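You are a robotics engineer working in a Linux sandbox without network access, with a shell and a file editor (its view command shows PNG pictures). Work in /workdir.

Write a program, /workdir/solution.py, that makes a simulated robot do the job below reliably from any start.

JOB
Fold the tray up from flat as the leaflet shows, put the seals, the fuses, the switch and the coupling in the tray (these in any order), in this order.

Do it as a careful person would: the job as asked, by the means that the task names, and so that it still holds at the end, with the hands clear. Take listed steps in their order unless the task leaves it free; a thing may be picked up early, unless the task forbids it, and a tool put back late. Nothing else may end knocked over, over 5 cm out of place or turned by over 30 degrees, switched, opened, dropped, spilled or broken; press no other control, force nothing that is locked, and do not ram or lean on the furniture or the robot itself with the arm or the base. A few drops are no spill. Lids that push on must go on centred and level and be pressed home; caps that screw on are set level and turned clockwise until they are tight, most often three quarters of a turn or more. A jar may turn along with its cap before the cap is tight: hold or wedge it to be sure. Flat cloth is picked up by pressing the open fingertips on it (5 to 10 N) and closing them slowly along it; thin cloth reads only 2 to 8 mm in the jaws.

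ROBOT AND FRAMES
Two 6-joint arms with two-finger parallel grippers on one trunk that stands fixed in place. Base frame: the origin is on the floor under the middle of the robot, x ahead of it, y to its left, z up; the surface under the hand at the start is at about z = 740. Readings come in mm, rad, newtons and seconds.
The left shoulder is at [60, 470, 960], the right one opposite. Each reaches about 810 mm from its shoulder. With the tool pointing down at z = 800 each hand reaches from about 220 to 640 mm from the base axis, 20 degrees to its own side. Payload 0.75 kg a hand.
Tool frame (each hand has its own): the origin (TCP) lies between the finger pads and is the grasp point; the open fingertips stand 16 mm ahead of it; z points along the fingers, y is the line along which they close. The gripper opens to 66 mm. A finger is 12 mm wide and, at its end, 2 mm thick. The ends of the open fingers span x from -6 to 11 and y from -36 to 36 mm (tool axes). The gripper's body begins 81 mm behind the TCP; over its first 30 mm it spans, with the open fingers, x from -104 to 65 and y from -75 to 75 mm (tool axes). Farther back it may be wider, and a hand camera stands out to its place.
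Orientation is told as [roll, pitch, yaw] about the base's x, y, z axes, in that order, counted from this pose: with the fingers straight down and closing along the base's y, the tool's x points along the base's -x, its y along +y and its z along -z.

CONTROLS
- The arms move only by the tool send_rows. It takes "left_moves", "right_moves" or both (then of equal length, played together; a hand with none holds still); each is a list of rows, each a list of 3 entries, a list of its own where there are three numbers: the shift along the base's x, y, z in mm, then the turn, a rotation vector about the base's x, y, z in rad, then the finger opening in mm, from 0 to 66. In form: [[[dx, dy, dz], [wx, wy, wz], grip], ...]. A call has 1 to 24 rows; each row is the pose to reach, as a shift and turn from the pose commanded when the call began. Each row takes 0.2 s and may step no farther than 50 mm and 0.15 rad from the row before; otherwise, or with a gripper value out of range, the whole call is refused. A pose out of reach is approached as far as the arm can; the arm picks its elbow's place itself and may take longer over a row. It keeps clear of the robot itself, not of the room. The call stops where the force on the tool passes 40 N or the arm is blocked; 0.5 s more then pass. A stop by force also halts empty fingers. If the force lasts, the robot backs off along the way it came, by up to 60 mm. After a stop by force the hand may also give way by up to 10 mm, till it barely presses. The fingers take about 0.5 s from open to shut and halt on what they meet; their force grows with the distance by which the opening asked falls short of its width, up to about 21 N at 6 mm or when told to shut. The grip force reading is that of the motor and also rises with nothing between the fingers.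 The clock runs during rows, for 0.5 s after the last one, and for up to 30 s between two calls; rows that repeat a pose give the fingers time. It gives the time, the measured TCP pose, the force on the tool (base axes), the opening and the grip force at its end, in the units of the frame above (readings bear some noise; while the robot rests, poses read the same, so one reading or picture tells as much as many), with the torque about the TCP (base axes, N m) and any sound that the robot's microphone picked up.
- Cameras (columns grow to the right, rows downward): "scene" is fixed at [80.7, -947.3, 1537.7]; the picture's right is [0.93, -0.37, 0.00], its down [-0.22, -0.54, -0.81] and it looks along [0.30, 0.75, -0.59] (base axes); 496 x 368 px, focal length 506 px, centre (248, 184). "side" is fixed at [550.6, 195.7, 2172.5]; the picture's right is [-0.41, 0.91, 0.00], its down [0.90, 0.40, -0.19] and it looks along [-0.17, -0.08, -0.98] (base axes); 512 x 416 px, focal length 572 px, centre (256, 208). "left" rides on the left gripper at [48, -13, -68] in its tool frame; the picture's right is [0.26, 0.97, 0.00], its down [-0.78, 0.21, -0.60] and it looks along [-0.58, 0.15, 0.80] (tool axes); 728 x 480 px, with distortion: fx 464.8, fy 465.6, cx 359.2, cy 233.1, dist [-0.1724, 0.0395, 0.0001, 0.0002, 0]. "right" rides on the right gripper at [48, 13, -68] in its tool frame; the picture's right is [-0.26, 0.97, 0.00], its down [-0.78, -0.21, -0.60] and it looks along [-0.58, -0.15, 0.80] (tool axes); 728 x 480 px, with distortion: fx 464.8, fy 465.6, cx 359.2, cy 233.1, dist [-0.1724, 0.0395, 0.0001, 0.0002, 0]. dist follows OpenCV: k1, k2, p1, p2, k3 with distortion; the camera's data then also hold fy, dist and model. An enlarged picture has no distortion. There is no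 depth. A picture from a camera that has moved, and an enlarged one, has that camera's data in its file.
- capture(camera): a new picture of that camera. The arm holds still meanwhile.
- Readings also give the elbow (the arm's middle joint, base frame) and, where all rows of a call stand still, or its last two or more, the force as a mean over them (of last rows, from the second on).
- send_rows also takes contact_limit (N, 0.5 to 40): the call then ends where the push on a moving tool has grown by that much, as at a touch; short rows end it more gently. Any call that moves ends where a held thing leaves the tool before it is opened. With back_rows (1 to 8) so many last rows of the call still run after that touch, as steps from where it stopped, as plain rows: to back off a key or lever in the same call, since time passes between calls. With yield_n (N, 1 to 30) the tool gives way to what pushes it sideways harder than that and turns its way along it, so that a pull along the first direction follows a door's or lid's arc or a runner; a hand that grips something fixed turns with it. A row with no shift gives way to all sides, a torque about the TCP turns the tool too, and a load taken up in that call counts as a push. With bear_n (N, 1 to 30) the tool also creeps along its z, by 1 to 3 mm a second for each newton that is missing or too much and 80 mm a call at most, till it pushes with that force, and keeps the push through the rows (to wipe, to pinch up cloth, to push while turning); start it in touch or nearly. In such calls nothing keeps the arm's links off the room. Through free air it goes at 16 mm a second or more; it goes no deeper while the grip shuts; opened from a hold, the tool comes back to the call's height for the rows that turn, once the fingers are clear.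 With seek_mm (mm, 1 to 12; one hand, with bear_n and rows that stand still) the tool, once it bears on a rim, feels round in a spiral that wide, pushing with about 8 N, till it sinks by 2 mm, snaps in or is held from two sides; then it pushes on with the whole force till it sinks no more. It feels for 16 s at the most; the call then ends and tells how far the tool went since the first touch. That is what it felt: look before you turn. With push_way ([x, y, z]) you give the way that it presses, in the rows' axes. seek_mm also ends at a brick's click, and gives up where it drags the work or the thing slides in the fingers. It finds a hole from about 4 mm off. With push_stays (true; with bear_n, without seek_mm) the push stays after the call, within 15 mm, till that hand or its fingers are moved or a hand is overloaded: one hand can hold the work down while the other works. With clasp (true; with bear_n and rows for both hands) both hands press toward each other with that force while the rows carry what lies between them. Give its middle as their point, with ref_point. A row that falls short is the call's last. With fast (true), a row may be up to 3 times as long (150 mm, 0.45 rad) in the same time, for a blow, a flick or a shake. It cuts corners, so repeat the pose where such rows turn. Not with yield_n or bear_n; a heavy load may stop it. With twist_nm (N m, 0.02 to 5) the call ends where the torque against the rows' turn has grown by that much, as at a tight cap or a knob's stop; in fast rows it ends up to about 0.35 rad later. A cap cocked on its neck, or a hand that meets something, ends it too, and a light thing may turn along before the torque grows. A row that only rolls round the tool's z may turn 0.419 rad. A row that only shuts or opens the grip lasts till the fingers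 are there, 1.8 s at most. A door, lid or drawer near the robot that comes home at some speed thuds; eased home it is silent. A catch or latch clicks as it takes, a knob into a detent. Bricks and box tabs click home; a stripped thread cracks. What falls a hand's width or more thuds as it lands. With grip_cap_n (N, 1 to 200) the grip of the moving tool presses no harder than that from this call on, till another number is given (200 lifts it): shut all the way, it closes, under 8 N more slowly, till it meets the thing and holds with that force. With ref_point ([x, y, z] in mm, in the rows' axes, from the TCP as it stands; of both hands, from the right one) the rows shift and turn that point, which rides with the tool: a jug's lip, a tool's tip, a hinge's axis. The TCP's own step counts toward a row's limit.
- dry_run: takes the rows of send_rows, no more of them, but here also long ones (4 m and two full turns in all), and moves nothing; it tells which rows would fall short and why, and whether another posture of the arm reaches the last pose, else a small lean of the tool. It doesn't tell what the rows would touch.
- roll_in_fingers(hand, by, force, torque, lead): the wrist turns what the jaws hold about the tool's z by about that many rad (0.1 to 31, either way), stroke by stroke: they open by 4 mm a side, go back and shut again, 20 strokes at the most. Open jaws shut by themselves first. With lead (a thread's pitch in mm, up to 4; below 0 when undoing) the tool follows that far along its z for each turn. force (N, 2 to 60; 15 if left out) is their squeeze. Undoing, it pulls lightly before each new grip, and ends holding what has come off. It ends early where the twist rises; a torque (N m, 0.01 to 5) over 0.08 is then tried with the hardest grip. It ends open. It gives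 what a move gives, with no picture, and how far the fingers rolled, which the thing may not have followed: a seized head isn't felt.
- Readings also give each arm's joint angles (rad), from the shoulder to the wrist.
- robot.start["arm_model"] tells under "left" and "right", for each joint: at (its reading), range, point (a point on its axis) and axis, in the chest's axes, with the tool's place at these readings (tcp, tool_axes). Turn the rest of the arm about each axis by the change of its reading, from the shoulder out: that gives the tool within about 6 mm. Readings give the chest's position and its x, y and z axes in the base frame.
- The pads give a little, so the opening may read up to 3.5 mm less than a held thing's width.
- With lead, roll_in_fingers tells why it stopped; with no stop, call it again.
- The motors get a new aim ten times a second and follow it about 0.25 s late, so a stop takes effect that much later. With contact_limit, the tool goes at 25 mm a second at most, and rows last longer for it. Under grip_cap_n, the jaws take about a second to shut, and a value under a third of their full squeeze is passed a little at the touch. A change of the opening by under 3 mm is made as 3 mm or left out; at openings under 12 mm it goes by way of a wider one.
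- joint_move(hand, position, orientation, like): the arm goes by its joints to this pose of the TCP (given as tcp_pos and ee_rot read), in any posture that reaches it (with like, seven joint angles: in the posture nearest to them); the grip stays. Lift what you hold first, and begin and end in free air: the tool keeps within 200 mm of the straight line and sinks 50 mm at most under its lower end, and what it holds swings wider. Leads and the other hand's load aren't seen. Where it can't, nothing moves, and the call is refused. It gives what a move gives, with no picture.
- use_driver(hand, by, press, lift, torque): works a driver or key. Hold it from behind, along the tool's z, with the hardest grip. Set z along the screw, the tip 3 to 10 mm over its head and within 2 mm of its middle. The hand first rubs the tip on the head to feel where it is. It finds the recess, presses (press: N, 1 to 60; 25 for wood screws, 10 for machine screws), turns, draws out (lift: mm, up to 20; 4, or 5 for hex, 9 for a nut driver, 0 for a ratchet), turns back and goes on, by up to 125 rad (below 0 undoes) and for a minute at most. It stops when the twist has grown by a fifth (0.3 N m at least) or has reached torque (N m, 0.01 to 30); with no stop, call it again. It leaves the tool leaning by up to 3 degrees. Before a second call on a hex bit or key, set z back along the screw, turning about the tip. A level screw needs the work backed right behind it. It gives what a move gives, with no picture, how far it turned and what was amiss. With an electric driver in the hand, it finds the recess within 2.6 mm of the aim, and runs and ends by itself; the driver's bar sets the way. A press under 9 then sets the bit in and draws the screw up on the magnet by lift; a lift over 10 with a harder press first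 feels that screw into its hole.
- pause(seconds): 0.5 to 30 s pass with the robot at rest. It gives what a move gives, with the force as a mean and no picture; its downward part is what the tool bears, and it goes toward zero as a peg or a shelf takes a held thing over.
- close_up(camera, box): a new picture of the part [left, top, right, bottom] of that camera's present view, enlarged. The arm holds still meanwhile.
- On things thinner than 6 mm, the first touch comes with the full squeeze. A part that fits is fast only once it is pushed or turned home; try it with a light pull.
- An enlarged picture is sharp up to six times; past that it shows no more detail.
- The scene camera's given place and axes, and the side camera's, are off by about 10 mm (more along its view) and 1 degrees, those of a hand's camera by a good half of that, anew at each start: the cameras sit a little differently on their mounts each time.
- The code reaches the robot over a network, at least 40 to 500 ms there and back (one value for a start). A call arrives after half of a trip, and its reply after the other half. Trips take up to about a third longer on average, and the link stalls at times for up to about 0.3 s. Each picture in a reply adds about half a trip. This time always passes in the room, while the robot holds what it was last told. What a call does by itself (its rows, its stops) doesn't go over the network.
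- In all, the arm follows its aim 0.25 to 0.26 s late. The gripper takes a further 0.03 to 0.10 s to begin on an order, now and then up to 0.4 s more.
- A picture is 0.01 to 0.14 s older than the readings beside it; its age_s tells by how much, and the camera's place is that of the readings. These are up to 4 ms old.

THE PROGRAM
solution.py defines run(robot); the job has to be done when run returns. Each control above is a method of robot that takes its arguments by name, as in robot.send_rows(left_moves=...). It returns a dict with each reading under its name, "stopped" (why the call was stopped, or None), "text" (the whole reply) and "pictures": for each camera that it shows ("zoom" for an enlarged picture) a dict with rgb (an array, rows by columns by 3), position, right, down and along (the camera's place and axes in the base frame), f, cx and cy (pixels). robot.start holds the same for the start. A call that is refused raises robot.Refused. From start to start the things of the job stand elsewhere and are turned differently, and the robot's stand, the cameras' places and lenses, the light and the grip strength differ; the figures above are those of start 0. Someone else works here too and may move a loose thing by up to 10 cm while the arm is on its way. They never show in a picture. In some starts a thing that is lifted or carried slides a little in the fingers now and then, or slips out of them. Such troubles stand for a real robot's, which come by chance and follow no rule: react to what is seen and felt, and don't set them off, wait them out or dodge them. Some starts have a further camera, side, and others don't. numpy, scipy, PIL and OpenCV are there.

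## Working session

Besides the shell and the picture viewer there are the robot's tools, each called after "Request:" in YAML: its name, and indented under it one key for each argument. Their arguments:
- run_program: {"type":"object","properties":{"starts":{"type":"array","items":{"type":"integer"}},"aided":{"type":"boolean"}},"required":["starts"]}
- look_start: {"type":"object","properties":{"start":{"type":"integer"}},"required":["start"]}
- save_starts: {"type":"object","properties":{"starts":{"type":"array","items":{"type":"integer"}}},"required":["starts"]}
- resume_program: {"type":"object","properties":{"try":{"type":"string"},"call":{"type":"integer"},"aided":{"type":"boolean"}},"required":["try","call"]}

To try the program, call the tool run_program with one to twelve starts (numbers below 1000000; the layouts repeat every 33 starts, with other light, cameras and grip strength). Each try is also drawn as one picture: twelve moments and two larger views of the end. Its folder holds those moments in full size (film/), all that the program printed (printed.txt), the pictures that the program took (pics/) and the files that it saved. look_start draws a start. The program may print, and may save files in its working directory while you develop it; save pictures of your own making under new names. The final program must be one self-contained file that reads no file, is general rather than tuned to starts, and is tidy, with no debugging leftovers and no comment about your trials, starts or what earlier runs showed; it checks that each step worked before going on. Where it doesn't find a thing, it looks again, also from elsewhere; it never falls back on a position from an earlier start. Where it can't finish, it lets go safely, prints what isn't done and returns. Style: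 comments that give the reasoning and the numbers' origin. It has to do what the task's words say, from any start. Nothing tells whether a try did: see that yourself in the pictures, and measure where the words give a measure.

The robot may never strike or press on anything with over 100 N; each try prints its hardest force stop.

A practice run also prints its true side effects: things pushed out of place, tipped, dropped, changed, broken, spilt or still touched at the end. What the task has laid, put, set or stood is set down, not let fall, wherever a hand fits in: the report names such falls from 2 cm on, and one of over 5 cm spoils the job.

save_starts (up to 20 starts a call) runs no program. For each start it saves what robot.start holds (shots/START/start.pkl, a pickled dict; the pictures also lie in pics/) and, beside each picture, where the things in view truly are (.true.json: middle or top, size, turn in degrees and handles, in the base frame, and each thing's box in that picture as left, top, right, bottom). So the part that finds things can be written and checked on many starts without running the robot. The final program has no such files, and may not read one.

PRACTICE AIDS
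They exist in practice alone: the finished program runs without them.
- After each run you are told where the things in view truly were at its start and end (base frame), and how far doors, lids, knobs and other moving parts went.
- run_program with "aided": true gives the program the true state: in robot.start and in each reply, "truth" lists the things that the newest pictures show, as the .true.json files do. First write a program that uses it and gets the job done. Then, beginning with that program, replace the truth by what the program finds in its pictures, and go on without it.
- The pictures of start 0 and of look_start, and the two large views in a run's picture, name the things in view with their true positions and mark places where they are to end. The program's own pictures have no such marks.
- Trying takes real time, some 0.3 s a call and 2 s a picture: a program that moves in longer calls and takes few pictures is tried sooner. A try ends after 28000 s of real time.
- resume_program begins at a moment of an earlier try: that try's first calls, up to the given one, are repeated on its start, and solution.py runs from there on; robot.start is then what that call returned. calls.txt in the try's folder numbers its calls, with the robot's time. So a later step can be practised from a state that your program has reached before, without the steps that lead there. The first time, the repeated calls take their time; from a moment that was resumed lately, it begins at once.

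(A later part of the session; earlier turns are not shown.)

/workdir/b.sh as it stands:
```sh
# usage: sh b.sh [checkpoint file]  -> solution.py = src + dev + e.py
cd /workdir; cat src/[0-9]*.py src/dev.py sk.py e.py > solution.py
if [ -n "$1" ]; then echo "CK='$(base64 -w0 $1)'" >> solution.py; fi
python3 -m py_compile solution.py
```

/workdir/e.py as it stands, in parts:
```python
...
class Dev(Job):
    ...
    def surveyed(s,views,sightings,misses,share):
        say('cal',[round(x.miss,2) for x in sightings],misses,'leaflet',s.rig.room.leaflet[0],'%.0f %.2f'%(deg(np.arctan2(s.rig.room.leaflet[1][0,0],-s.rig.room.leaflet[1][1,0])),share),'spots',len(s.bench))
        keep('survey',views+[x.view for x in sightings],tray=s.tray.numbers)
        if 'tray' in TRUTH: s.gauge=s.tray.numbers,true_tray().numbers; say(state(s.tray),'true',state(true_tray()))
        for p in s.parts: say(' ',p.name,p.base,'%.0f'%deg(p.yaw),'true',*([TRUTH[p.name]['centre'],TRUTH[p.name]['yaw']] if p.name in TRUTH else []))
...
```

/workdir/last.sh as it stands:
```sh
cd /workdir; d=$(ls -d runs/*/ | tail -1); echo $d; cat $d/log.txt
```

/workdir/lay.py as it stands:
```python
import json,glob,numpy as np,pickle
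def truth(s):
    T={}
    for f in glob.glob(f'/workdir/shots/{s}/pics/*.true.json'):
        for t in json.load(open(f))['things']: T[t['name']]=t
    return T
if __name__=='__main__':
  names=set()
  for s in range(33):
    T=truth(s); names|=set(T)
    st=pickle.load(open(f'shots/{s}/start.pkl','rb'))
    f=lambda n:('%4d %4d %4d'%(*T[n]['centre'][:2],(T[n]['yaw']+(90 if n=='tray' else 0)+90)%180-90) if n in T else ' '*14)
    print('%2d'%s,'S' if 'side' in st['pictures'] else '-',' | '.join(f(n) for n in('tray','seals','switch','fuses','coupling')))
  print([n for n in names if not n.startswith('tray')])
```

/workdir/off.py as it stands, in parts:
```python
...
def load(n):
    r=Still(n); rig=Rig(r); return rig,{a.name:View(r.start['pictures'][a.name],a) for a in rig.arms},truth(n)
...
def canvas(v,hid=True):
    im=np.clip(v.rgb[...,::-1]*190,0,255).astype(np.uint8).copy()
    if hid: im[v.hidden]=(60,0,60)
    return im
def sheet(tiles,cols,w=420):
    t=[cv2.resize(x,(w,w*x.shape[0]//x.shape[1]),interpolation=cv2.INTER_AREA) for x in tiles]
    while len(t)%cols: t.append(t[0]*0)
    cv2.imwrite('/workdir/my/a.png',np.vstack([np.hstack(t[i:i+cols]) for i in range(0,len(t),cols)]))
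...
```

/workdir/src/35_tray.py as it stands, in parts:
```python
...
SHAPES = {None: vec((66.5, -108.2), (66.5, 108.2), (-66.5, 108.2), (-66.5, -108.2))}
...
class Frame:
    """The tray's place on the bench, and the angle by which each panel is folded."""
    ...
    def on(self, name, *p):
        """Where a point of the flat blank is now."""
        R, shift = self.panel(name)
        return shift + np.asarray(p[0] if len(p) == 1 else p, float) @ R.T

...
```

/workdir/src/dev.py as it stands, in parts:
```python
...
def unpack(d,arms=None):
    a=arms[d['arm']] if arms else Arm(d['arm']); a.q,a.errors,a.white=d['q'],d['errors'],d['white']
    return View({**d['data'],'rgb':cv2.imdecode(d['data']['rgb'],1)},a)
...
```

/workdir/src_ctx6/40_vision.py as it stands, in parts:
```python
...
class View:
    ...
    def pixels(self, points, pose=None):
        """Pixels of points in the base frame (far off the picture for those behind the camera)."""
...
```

Request:
run_program:
  starts: [1]
  aided: true

```text
start 1: the program crashed; ended at 180 s after 90 calls; force stops 0; side effects: none; picture: runs/052_start1/film.png
truly, at the start (base frame, mm): tray middle [364.0, 57.0, 741.0], turned -104.0 degrees; seals middle [418.0, 363.0, 751.0], turned 13.0 degrees; tray inside top [368.0, 56.0, 743.0], turned -104.0 degrees; fuses middle [250.0, -288.0, 750.0], turned 38.0 degrees; switch middle [518.0, 319.0, 752.0], turned -18.0 degrees; coupling middle [505.0, -98.0, 755.0], turned 72.0 degrees; tray right outer wall middle [330.0, -74.0, 741.0], turned to 0.0 degrees (shut 90.0, open 0.0); tray right wall top middle [323.0, -103.0, 741.0], turned to 0.0 degrees (shut 90.0, open 0.0); tray right inner wall middle [316.0, -132.0, 741.0], turned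 to 0.0 degrees (shut 90.0, open 0.0); tray right back ear middle [420.0, -96.0, 741.0], turned to 0.0 degrees (shut 90.0, open 0.0); tray right front ear middle [242.0, -51.0, 741.0], turned to 0.0 degrees (shut 90.0, open 0.0); tray back wall middle [454.0, 34.0, 741.0], turned to 0.0 degrees (shut 90.0, open 0.0); tray left front ear middle [308.0, 210.0, 741.0], turned to 0.0 degrees (shut 90.0, open 0.0); tray front wall middle [273.0, 80.0, 741.0], turned to 0.0 degrees (shut 90.0, open 0.0); tray left wall top middle [404.0, 216.0, 741.0], turned to 0.0 degrees (shut 90.0, open 0.0); tray left outer wall middle [397.0, 187.0, 741.0], turned to 0.0 degrees (shut 90.0, open 0.0)
truly, at the end (base frame, mm): tray middle [363.0, 55.0, 741.0], turned -104.0 degrees; seals middle [381.0, 450.0, 751.0], turned 0.0 degrees; tray inside top [367.0, 54.0, 743.0], turned -104.0 degrees; fuses middle [250.0, -288.0, 750.0], turned 38.0 degrees; switch middle [518.0, 319.0, 752.0], turned -18.0 degrees; coupling middle [513.0, -228.0, 755.0], turned 72.0 degrees; tray left front ear middle [307.0, 207.0, 747.0], turned to 11.7 degrees (shut 90.0, open 0.0); tray left inner wall middle [411.0, 243.0, 742.0], turned to -0.0 degrees (shut 90.0, open 0.0); tray left wall top middle [404.0, 215.0, 742.0], turned to -0.0 degrees (shut 90.0, open 0.0); tray left outer wall middle [397.0, 186.0, 742.0], turned to 0.0 degrees (shut 90.0, open 0.0); tray right inner wall middle [316.0, -134.0, 742.0], turned to 0.0 degrees (shut 90.0, open 0.0); tray right wall top middle [323.0, -105.0, 742.0], turned to 0.0 degrees (shut 90.0, open 0.0); tray left back ear middle [486.0, 162.0, 742.0], turned to 0.0 degrees (shut 90.0, open 0.0); tray right outer wall middle [330.0, -76.0, 742.0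], turned to 0.0 degrees (shut 90.0, open 0.0); tray front wall middle [273.0, 78.0, 741.0], turned to -0.0 degrees (shut 90.0, open 0.0); tray right back ear middle [419.0, -98.0, 742.0], turned to 0.0 degrees (shut 90.0, open 0.0)
truly, parts that move: tray right outer wall turns from 90 (shut) to 0 (open) degrees: 0 at the start, 0 to 0 on the way, 0 at the end; tray right wall top turns from 90 (shut) to 0 (open) degrees: 0 at the start, 0 to 0 on the way, 0 at the end; tray right inner wall turns from 90 (shut) to 0 (open) degrees: 0 at the start, 0 to 0 on the way, 0 at the end; tray right back ear turns from 90 (shut) to 0 (open) degrees: 0 at the start, 0 to 0 on the way, 0 at the end; tray right front ear turns from 90 (shut) to 0 (open) degrees: 0 at the start, 0 to 0 on the way, 0 at the end; tray back wall turns from 90 (shut) to 0 (open) degrees: 0 at the start, 0 to 0 on the way, -0 at the end; tray left front ear turns from 90 (shut) to 0 (open) degrees: 0 at the start, 0 to 34 on the way, 11.7 at the end; tray front wall turns from 90 (shut) to 0 (open) degrees: 0 at the start, 0 to 0 on the way, -0 at the end
Traceback (most recent call last):
  File "solution.py", line 1742, in run
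    job.fold(); job.fill()
    ~~~~~~~~^^
  File "solution.py", line 1634, in fold
    self.observe(step)
    ~~~~~~~~~~~~^^^^^^
  File "solution.py", line 1733, in observe
    keep('look%d'%s.rig.robot.n,views,before=fr(before),after=fr(step.after if step else before),true=fr(true),name=step.name if step else '')
    ~~~~^^^^^^^^^^^^^^^^^^^^^^^^^^^^^^^^^^^^^^^^^^^^^^^^^^^^^^^^^^^^^^^^^^^^^^^^^^^^^^^^^^^^^^^^^^^^^^^^^^^^^^^^^^^^^^^^^^^^^^^^^^^^^^^^^^^^^^
TypeError: keep() got multiple values for argument 'name'
```

```bash
cd /workdir; sh last.sh | cut -c1-200
```

```text
runs/052_start1/
cal [np.float64(0.22), np.float64(0.17), np.float64(0.16), np.float64(0.17), np.float64(0.15), np.float64(0.19), np.float64(0.18), np.float64(0.15), np.float64(0.14), np.float64(0.17)] [0.5 0.4 0.7 0.
372.6 57.4 -13.9  true 364.0 57.0 -14.0 
  switch [526.5 319.6 740. ] -15 true [518.0, 319.0, 752.0] -18.0
  seals [426.8 362.1 740. ] 14 true [418.0, 363.0, 751.0] 13.0
  fuses [ 261.6 -285.6  740. ] 38 true [250.0, -288.0, 750.0] 38.0
  coupling [515.  -93.7 740. ] 0 true [505.0, -98.0, 755.0] 72.0
place 396.6 0.0 0.0 
39 move seals [426.8 362.1 740. ] to [390. 450. 740.]
    -> True [390. 450. 740.]
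55 move coupling [515.  -93.7 740. ] to [ 525. -225.  740.]
    -> True [ 525. -225.  740.]
74 t=148 lift an ear left 20
```

```bash
cd /workdir; sed -i "s/name=step.name if step else ''/step=step.name if step else ''/; s/say('cal',\[round(x.miss,2) for x in sightings\],misses,/say('cal',len(sightings),'worst %.2f %.1f'%(max(x.miss for x in sightings),max(misses)),/" e.py; sh b.sh; python3 mock.py 1 q | tail -1
```

```text
1 mock ok: calls 422 t 998
```

Request:
run_program:
  starts: [1]
  aided: true

```text
start 1: the program ran to its end; ended at 1286 s after 574 calls; force stops 1, the hardest at 40 N; side effects: none; picture: runs/053_start1/film.png
truly, at the start (base frame, mm): tray middle [364.0, 57.0, 741.0], turned -104.0 degrees; seals middle [418.0, 363.0, 751.0], turned 13.0 degrees; tray inside top [368.0, 56.0, 743.0], turned -104.0 degrees; fuses middle [250.0, -288.0, 750.0], turned 38.0 degrees; switch middle [518.0, 319.0, 752.0], turned -18.0 degrees; coupling middle [505.0, -98.0, 755.0], turned 72.0 degrees; tray right outer wall middle [330.0, -74.0, 741.0], turned to 0.0 degrees (shut 90.0, open 0.0); tray right wall top middle [323.0, -103.0, 741.0], turned to 0.0 degrees (shut 90.0, open 0.0); tray right inner wall middle [316.0, -132.0, 741.0], turned to 0.0 degrees (shut 90.0, open 0.0); tray right back ear middle [420.0, -96.0, 741.0], turned to 0.0 degrees (shut 90.0, open 0.0); tray right front ear middle [242.0, -51.0, 741.0], turned to 0.0 degrees (shut 90.0, open 0.0); tray back wall middle [454.0, 34.0, 741.0], turned to 0.0 degrees (shut 90.0, open 0.0); tray left front ear middle [308.0, 210.0, 741.0], turned to 0.0 degrees (shut 90.0, open 0.0); tray front wall middle [273.0, 80.0, 741.0], turned to 0.0 degrees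 (shut 90.0, open 0.0); tray left wall top middle [404.0, 216.0, 741.0], turned to 0.0 degrees (shut 90.0, open 0.0); tray left outer wall middle [397.0, 187.0, 741.0], turned to 0.0 degrees (shut 90.0, open 0.0)
truly, at the end (base frame, mm): tray middle [376.0, -1.0, 741.0], turned -90.0 degrees; seals middle [375.0, 45.0, 754.0], turned 0.0 degrees; tray inside top [380.0, -1.0, 743.0], turned -90.0 degrees; fuses middle [395.0, -58.0, 753.0], turned 0.0 degrees; switch middle [378.0, -11.0, 755.0], turned -3.0 degrees; coupling middle [339.0, -56.0, 758.0], turned 72.0 degrees; tray left wall top middle [376.0, 104.0, 795.0], turned to 79.0 degrees (shut 90.0, open 0.0); tray right wall top middle [377.0, -106.0, 795.0], turned to 79.3 degrees (shut 90.0, open 0.0); tray left front ear middle [339.0, 104.0, 767.0], turned to 89.6 degrees (shut 90.0, open 0.0); tray right front ear middle [339.0, -106.0, 767.0], turned to 89.6 degrees (shut 90.0, open 0.0); tray left outer wall middle [376.0, 108.0, 768.0], turned to 89.6 degrees (shut 90.0, open 0.0); tray right outer wall middle [377.0, -109.0, 768.0], turned to 89.6 degrees (shut 90.0, open 0.0); tray left inner wall middle [376.0, 101.0, 770.0], turned to 100.1 degrees (shut 90.0, open 0.0); tray right inner wall middle [377.0, -102.0, 770.0], turned to 99.8 degrees (shut 90.0, open 0.0); tray left back ear middle [413.0, 104.0, 767.0], turned to 89.6 degrees (shut 90.0, open 0.0); tray right back ear middle [414.0, -106.0, 767.0], turned to 89.6 degrees (shut 90.0, open 0.0)
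truly, parts that move: tray right outer wall turns from 90 (shut) to 0 (open) degrees: 0 at the start, 0 to 90.5 on the way, 89.6 at the end; tray right wall top turns from 90 (shut) to 0 (open) degrees: 0 at the start, -0.8 to 79.6 on the way, 79.3 at the end; tray right inner wall turns from 90 (shut) to 0 (open) degrees: 0 at the start, -1 to 108.9 on the way, 99.8 at the end; tray right back ear turns from 90 (shut) to 0 (open) degrees: 0 at the start, -38.1 to 148.2 on the way, 89.6 at the end; tray right front ear turns from 90 (shut) to 0 (open) degrees: 0 at the start, -76.4 to 152.5 on the way, 89.6 at the end; tray back wall turns from 90 (shut) to 0 (open) degrees: 0 at the start, 0 to 149.4 on the way, 89.2 at the end; tray left front ear turns from 90 (shut) to 0 (open) degrees: 0 at the start, -76.4 to 152.9 on the way, 89.6 at the end; tray front wall turns from 90 (shut) to 0 (open) degrees: 0 at the start, -0.8 to 160.6 on the way, 89.2 at the end
```

```bash
cd /workdir; sh last.sh | cut -c1-200
```

```text
runs/053_start1/
cal 10 worst 0.21 2.0 leaflet [618.  25. 742.] 15 0.85 spots 428
372.4 57.9 -13.9  true 364.0 57.0 -14.0 
  switch [525.8 319.6 740. ] -15 true [518.0, 319.0, 752.0] -18.0
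  seals [426.2 362.1 740. ] 14 true [418.0, 363.0, 751.0] 13.0
  fuses [ 261.2 -285.7  740. ] 38 true [250.0, -288.0, 750.0] 38.0
  coupling [515.  -93.5 740. ] 0 true [505.0, -98.0, 755.0] 72.0
place 396.4 0.0 0.0 
39 move seals [426.2 362.1 740. ] to [405. 450. 740.]
    -> True [405. 450. 740.]
54 move coupling [515.  -93.5 740. ] to [ 525. -225.  740.]
    -> True [ 525. -225.  740.]
69 t=143 lift an ear left 20
     372.4 55.9 -13.9 e-+=12 clicks 0
87 t=177 slide the tray within reach left 20
     394.4 1.9 0.1 e-+=13 clicks 0
106 t=212 lift a long wall left 8
     396.4 -0.1 1.1 w+=18 e-+=14 clicks 0
130 t=270 stand a long wall up left 4
     396.4 -0.1 1.1 w+=86 e++=-17 e+-=-17 e-+=14 clicks 0
154 t=334 lift a long wall right 1
     398.4 -2.1 1.1 w+=86 e++=-16 e+-=-16 w-=20 e-+=14 clicks 0
180 t=394 stand a long wall up left 4
   !! STOP call 188 send_rows stopped in row 6 (right hand): the force on the tool passed its limit at 40 N (the readings are from after the stop); the commanded pose is now the measured one
PRINT trying to stand a long wall up: stopped in row 6 (right hand): the force on the tool passed its limit at 40 N (the readings are from after the stop); the commanded pose is now the measured one
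     425.5 -10.1 -9.9 w+=86 e++=-16 e+-=-16 w-=62 e-+=8 clicks 0
198 move coupling [ 525. -225.  740.] to [ 525. -255.  740.]
    -> True [ 525. -255.  740.]
217 t=478 stand a long wall up left 4
     425.5 -11.1 -9.9 w+=86 e++=-16 e+-=-16 w-=87 e-+=-37 e--=-37 clicks 0
236 t=528 slide the tray within reach left 17
     395.4 -0.1 0.1 w+=86 e++=-16 e+-=-16 w-=87 e-+=-37 e--=-37 clicks 0
255 t=564 turn an ear in left 8
     395.4 0.9 0.1 w+=84 e++=81 e+-=-16 w-=87 e-+=-37 e--=-37 clicks 0
285 t=639 turn an ear in left -3
     395.4 0.9 0.1 w+=84 e++=81 e+-=-16 w-=86 e-+=81 e--=-37 clicks 0
314 t=710 turn an ear in right 7
     395.4 0.9 0.1 w+=83 e++=81 e+-=79 w-=86 e-+=81 e--=-37 clicks 0
344 t=786 turn an ear in right -10
     395.4 0.9 0.1 w+=83 e++=81 e+-=79 w-=84 e-+=81 e--=81 clicks 0
371 t=860 lift an end wall right -7
     390.4 1.9 0.1 w+=84 o+=14 e++=80 e+-=79 w-=88 e-+=81 e--=81 clicks 0
398 t=917 roll an end wall over the ears left 8
   !! call 412 heard: click, click
     387.4 2.9 0.1 w+=87 o+=90 t+=79 i+=100 e++=90 e+-=79 w-=87 e-+=90 e--=81 clicks 2
420 t=968 lift an end wall left -9
     386.4 2.9 0.1 w+=88 o+=90 t+=79 i+=100 e++=90 e+-=79 w-=90 o-=15 e-+=90 e--=81 clicks 2
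447 t=1026 roll an end wall over the ears right 6
   !! call 461 heard: click, click
     384.4 -0.1 0.1 w+=89 o+=90 t+=79 i+=100 e++=90 e+-=90 w-=89 o-=90 t-=79 i-=100 e-+=90 e--=90 clicks 2
469 move switch [525.8 319.6 740. ] to [384.5  -7.1 743. ]
    -> False [524.4 320.9 740. ]
     384.4 -0.1 0.1 w+=89 o+=90 t+=79 i+=100 e++=90 e+-=90 w-=89 o-=90 t-=79 i-=100 e-+=90 e--=90 clicks 2
483 move switch [524.4 320.9 740. ] to [384.5  -7.1 743. ]
    -> True [384.5  -7.1 743. ]
     384.4 -0.1 0.1 w+=89 o+=90 t+=79 i+=100 e++=90 e+-=90 w-=89 o-=90 t-=79 i-=100 e-+=90 e--=90 clicks 2
509 move seals [405. 450. 740.] to [384.4  44.9 743. ]
    -> True [384.4  44.9 743. ]
     384.4 -0.1 0.1 w+=89 o+=90 t+=79 i+=100 e++=90 e+-=90 w-=89 o-=90 t-=79 i-=100 e-+=90 e--=90 clicks 2
532 move fuses [ 261.2 -285.7  740. ] to [406.5 -54.1 743. ]
    -> True [406.5 -54.1 743. ]
     384.4 -0.1 0.1 w+=89 o+=90 t+=79 i+=100 e++=90 e+-=90 w-=89 o-=90 t-=79 i-=100 e-+=90 e--=90 clicks 2
551 move coupling [ 525. -255.  740.] to [351.5 -54.2 743. ]
    -> True [351.5 -54.2 743. ]
     384.4 -0.1 0.1 w+=89 o+=90 t+=79 i+=100 e++=90 e+-=90 w-=89 o-=90 t-=79 i-=100 e-+=90 e--=90 clicks 2
calls 574 t 1286 real 1372
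```

View /workdir/runs/053_start1/film.png

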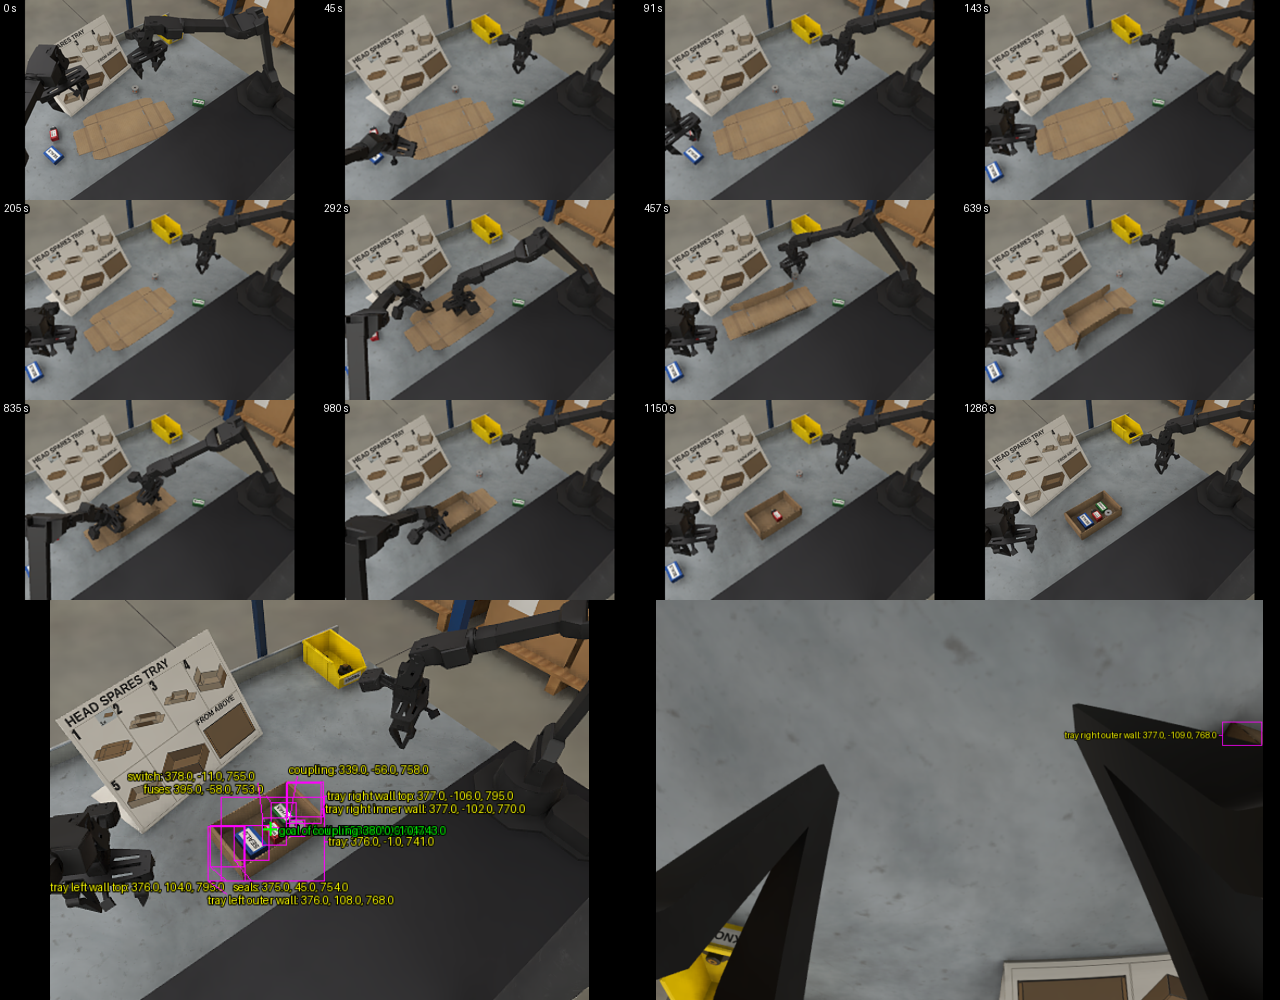

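```bash
cd /workdir; sed -n '181,190p;470,478p' runs/053_start1/calls.txt | cut -c1-220; ls runs/053_start1 | tr '\n' ' ' | cut -c1-900; ls runs/053_start1/pics | wc -l
```

```text
181 399.0 s send_rows
182 400.9 s send_rows
183 402.7 s send_rows
184 408.0 s send_rows
185 409.7 s send_rows
186 412.4 s send_rows
187 418.0 s send_rows
188 419.9 s send_rows
189 423.6 s send_rows
190 427.1 s send_rows
470 1082.7 s send_rows
471 1082.9 s capture
472 1084.4 s send_rows
473 1086.2 s send_rows
474 1087.2 s send_rows
475 1088.5 s send_rows
476 1089.7 s send_rows
477 1094.7 s send_rows
478 1097.5 s send_rows
calls.txt ck106.pk ck130.pk ck154.pk ck180.pk ck198.pk ck236.pk ck255.pk ck285.pk ck314.pk ck344.pk ck371.pk ck39.pk ck398.pk ck420.pk ck447.pk ck469.pk ck483.pk ck509.pk ck532.pk ck551.pk ck87.pk film film.png log.txt look106.vw look130.vw look154.vw look180.vw look198.vw look236.vw look255.vw look285.vw look314.vw look344.vw look371.vw look398.vw look420.vw look447.vw look469.vw look483.vw look509.vw look532.vw look551.vw look574.vw look87.vw pics printed.txt solution.py survey.vw 
146
```

```bash
cd /workdir; cat >> off.py <<'E'
def looks(run):
    out=[]
    for f in sorted(glob.glob(f'/workdir/runs/{run}/look*.vw'),key=lambda f:int(f.split('look')[-1][:-3])):
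        d=pickle.load(open(f,'rb')); d['file']=f
        for k in('before','after','true'): d[k]=Frame(*d[k][0],d[k][1]) if d.get(k) is not None else None
        out.append(d)
    return out
def views_of(d): return [unpack(v) for v in d['views']]
def wire(im,v,tray,col=(0,255,0)):
    for name,c in SHAPES.items():
        P=np.vstack([np.linspace(a,b,8) for a,b in zip(c,np.roll(c,-1,0))])
        cv2.polylines(im,[np.clip(v.pixels(tray.on(name,np.c_[P,np.full(len(P),1.5)]))*8-4,-9999,20000).astype(np.int32)],True,col,1,cv2.LINE_AA,3)
E
cat > d2.py <<'E'
from off import *
L=looks('053_start1'); T=[]
for i in(2,5,9,13):
    for v in views_of(L[i]):
        T.append(canvas(v,False))
sheet(T,2,640)
E
python3 d2.py
```

```text
(no output)
```

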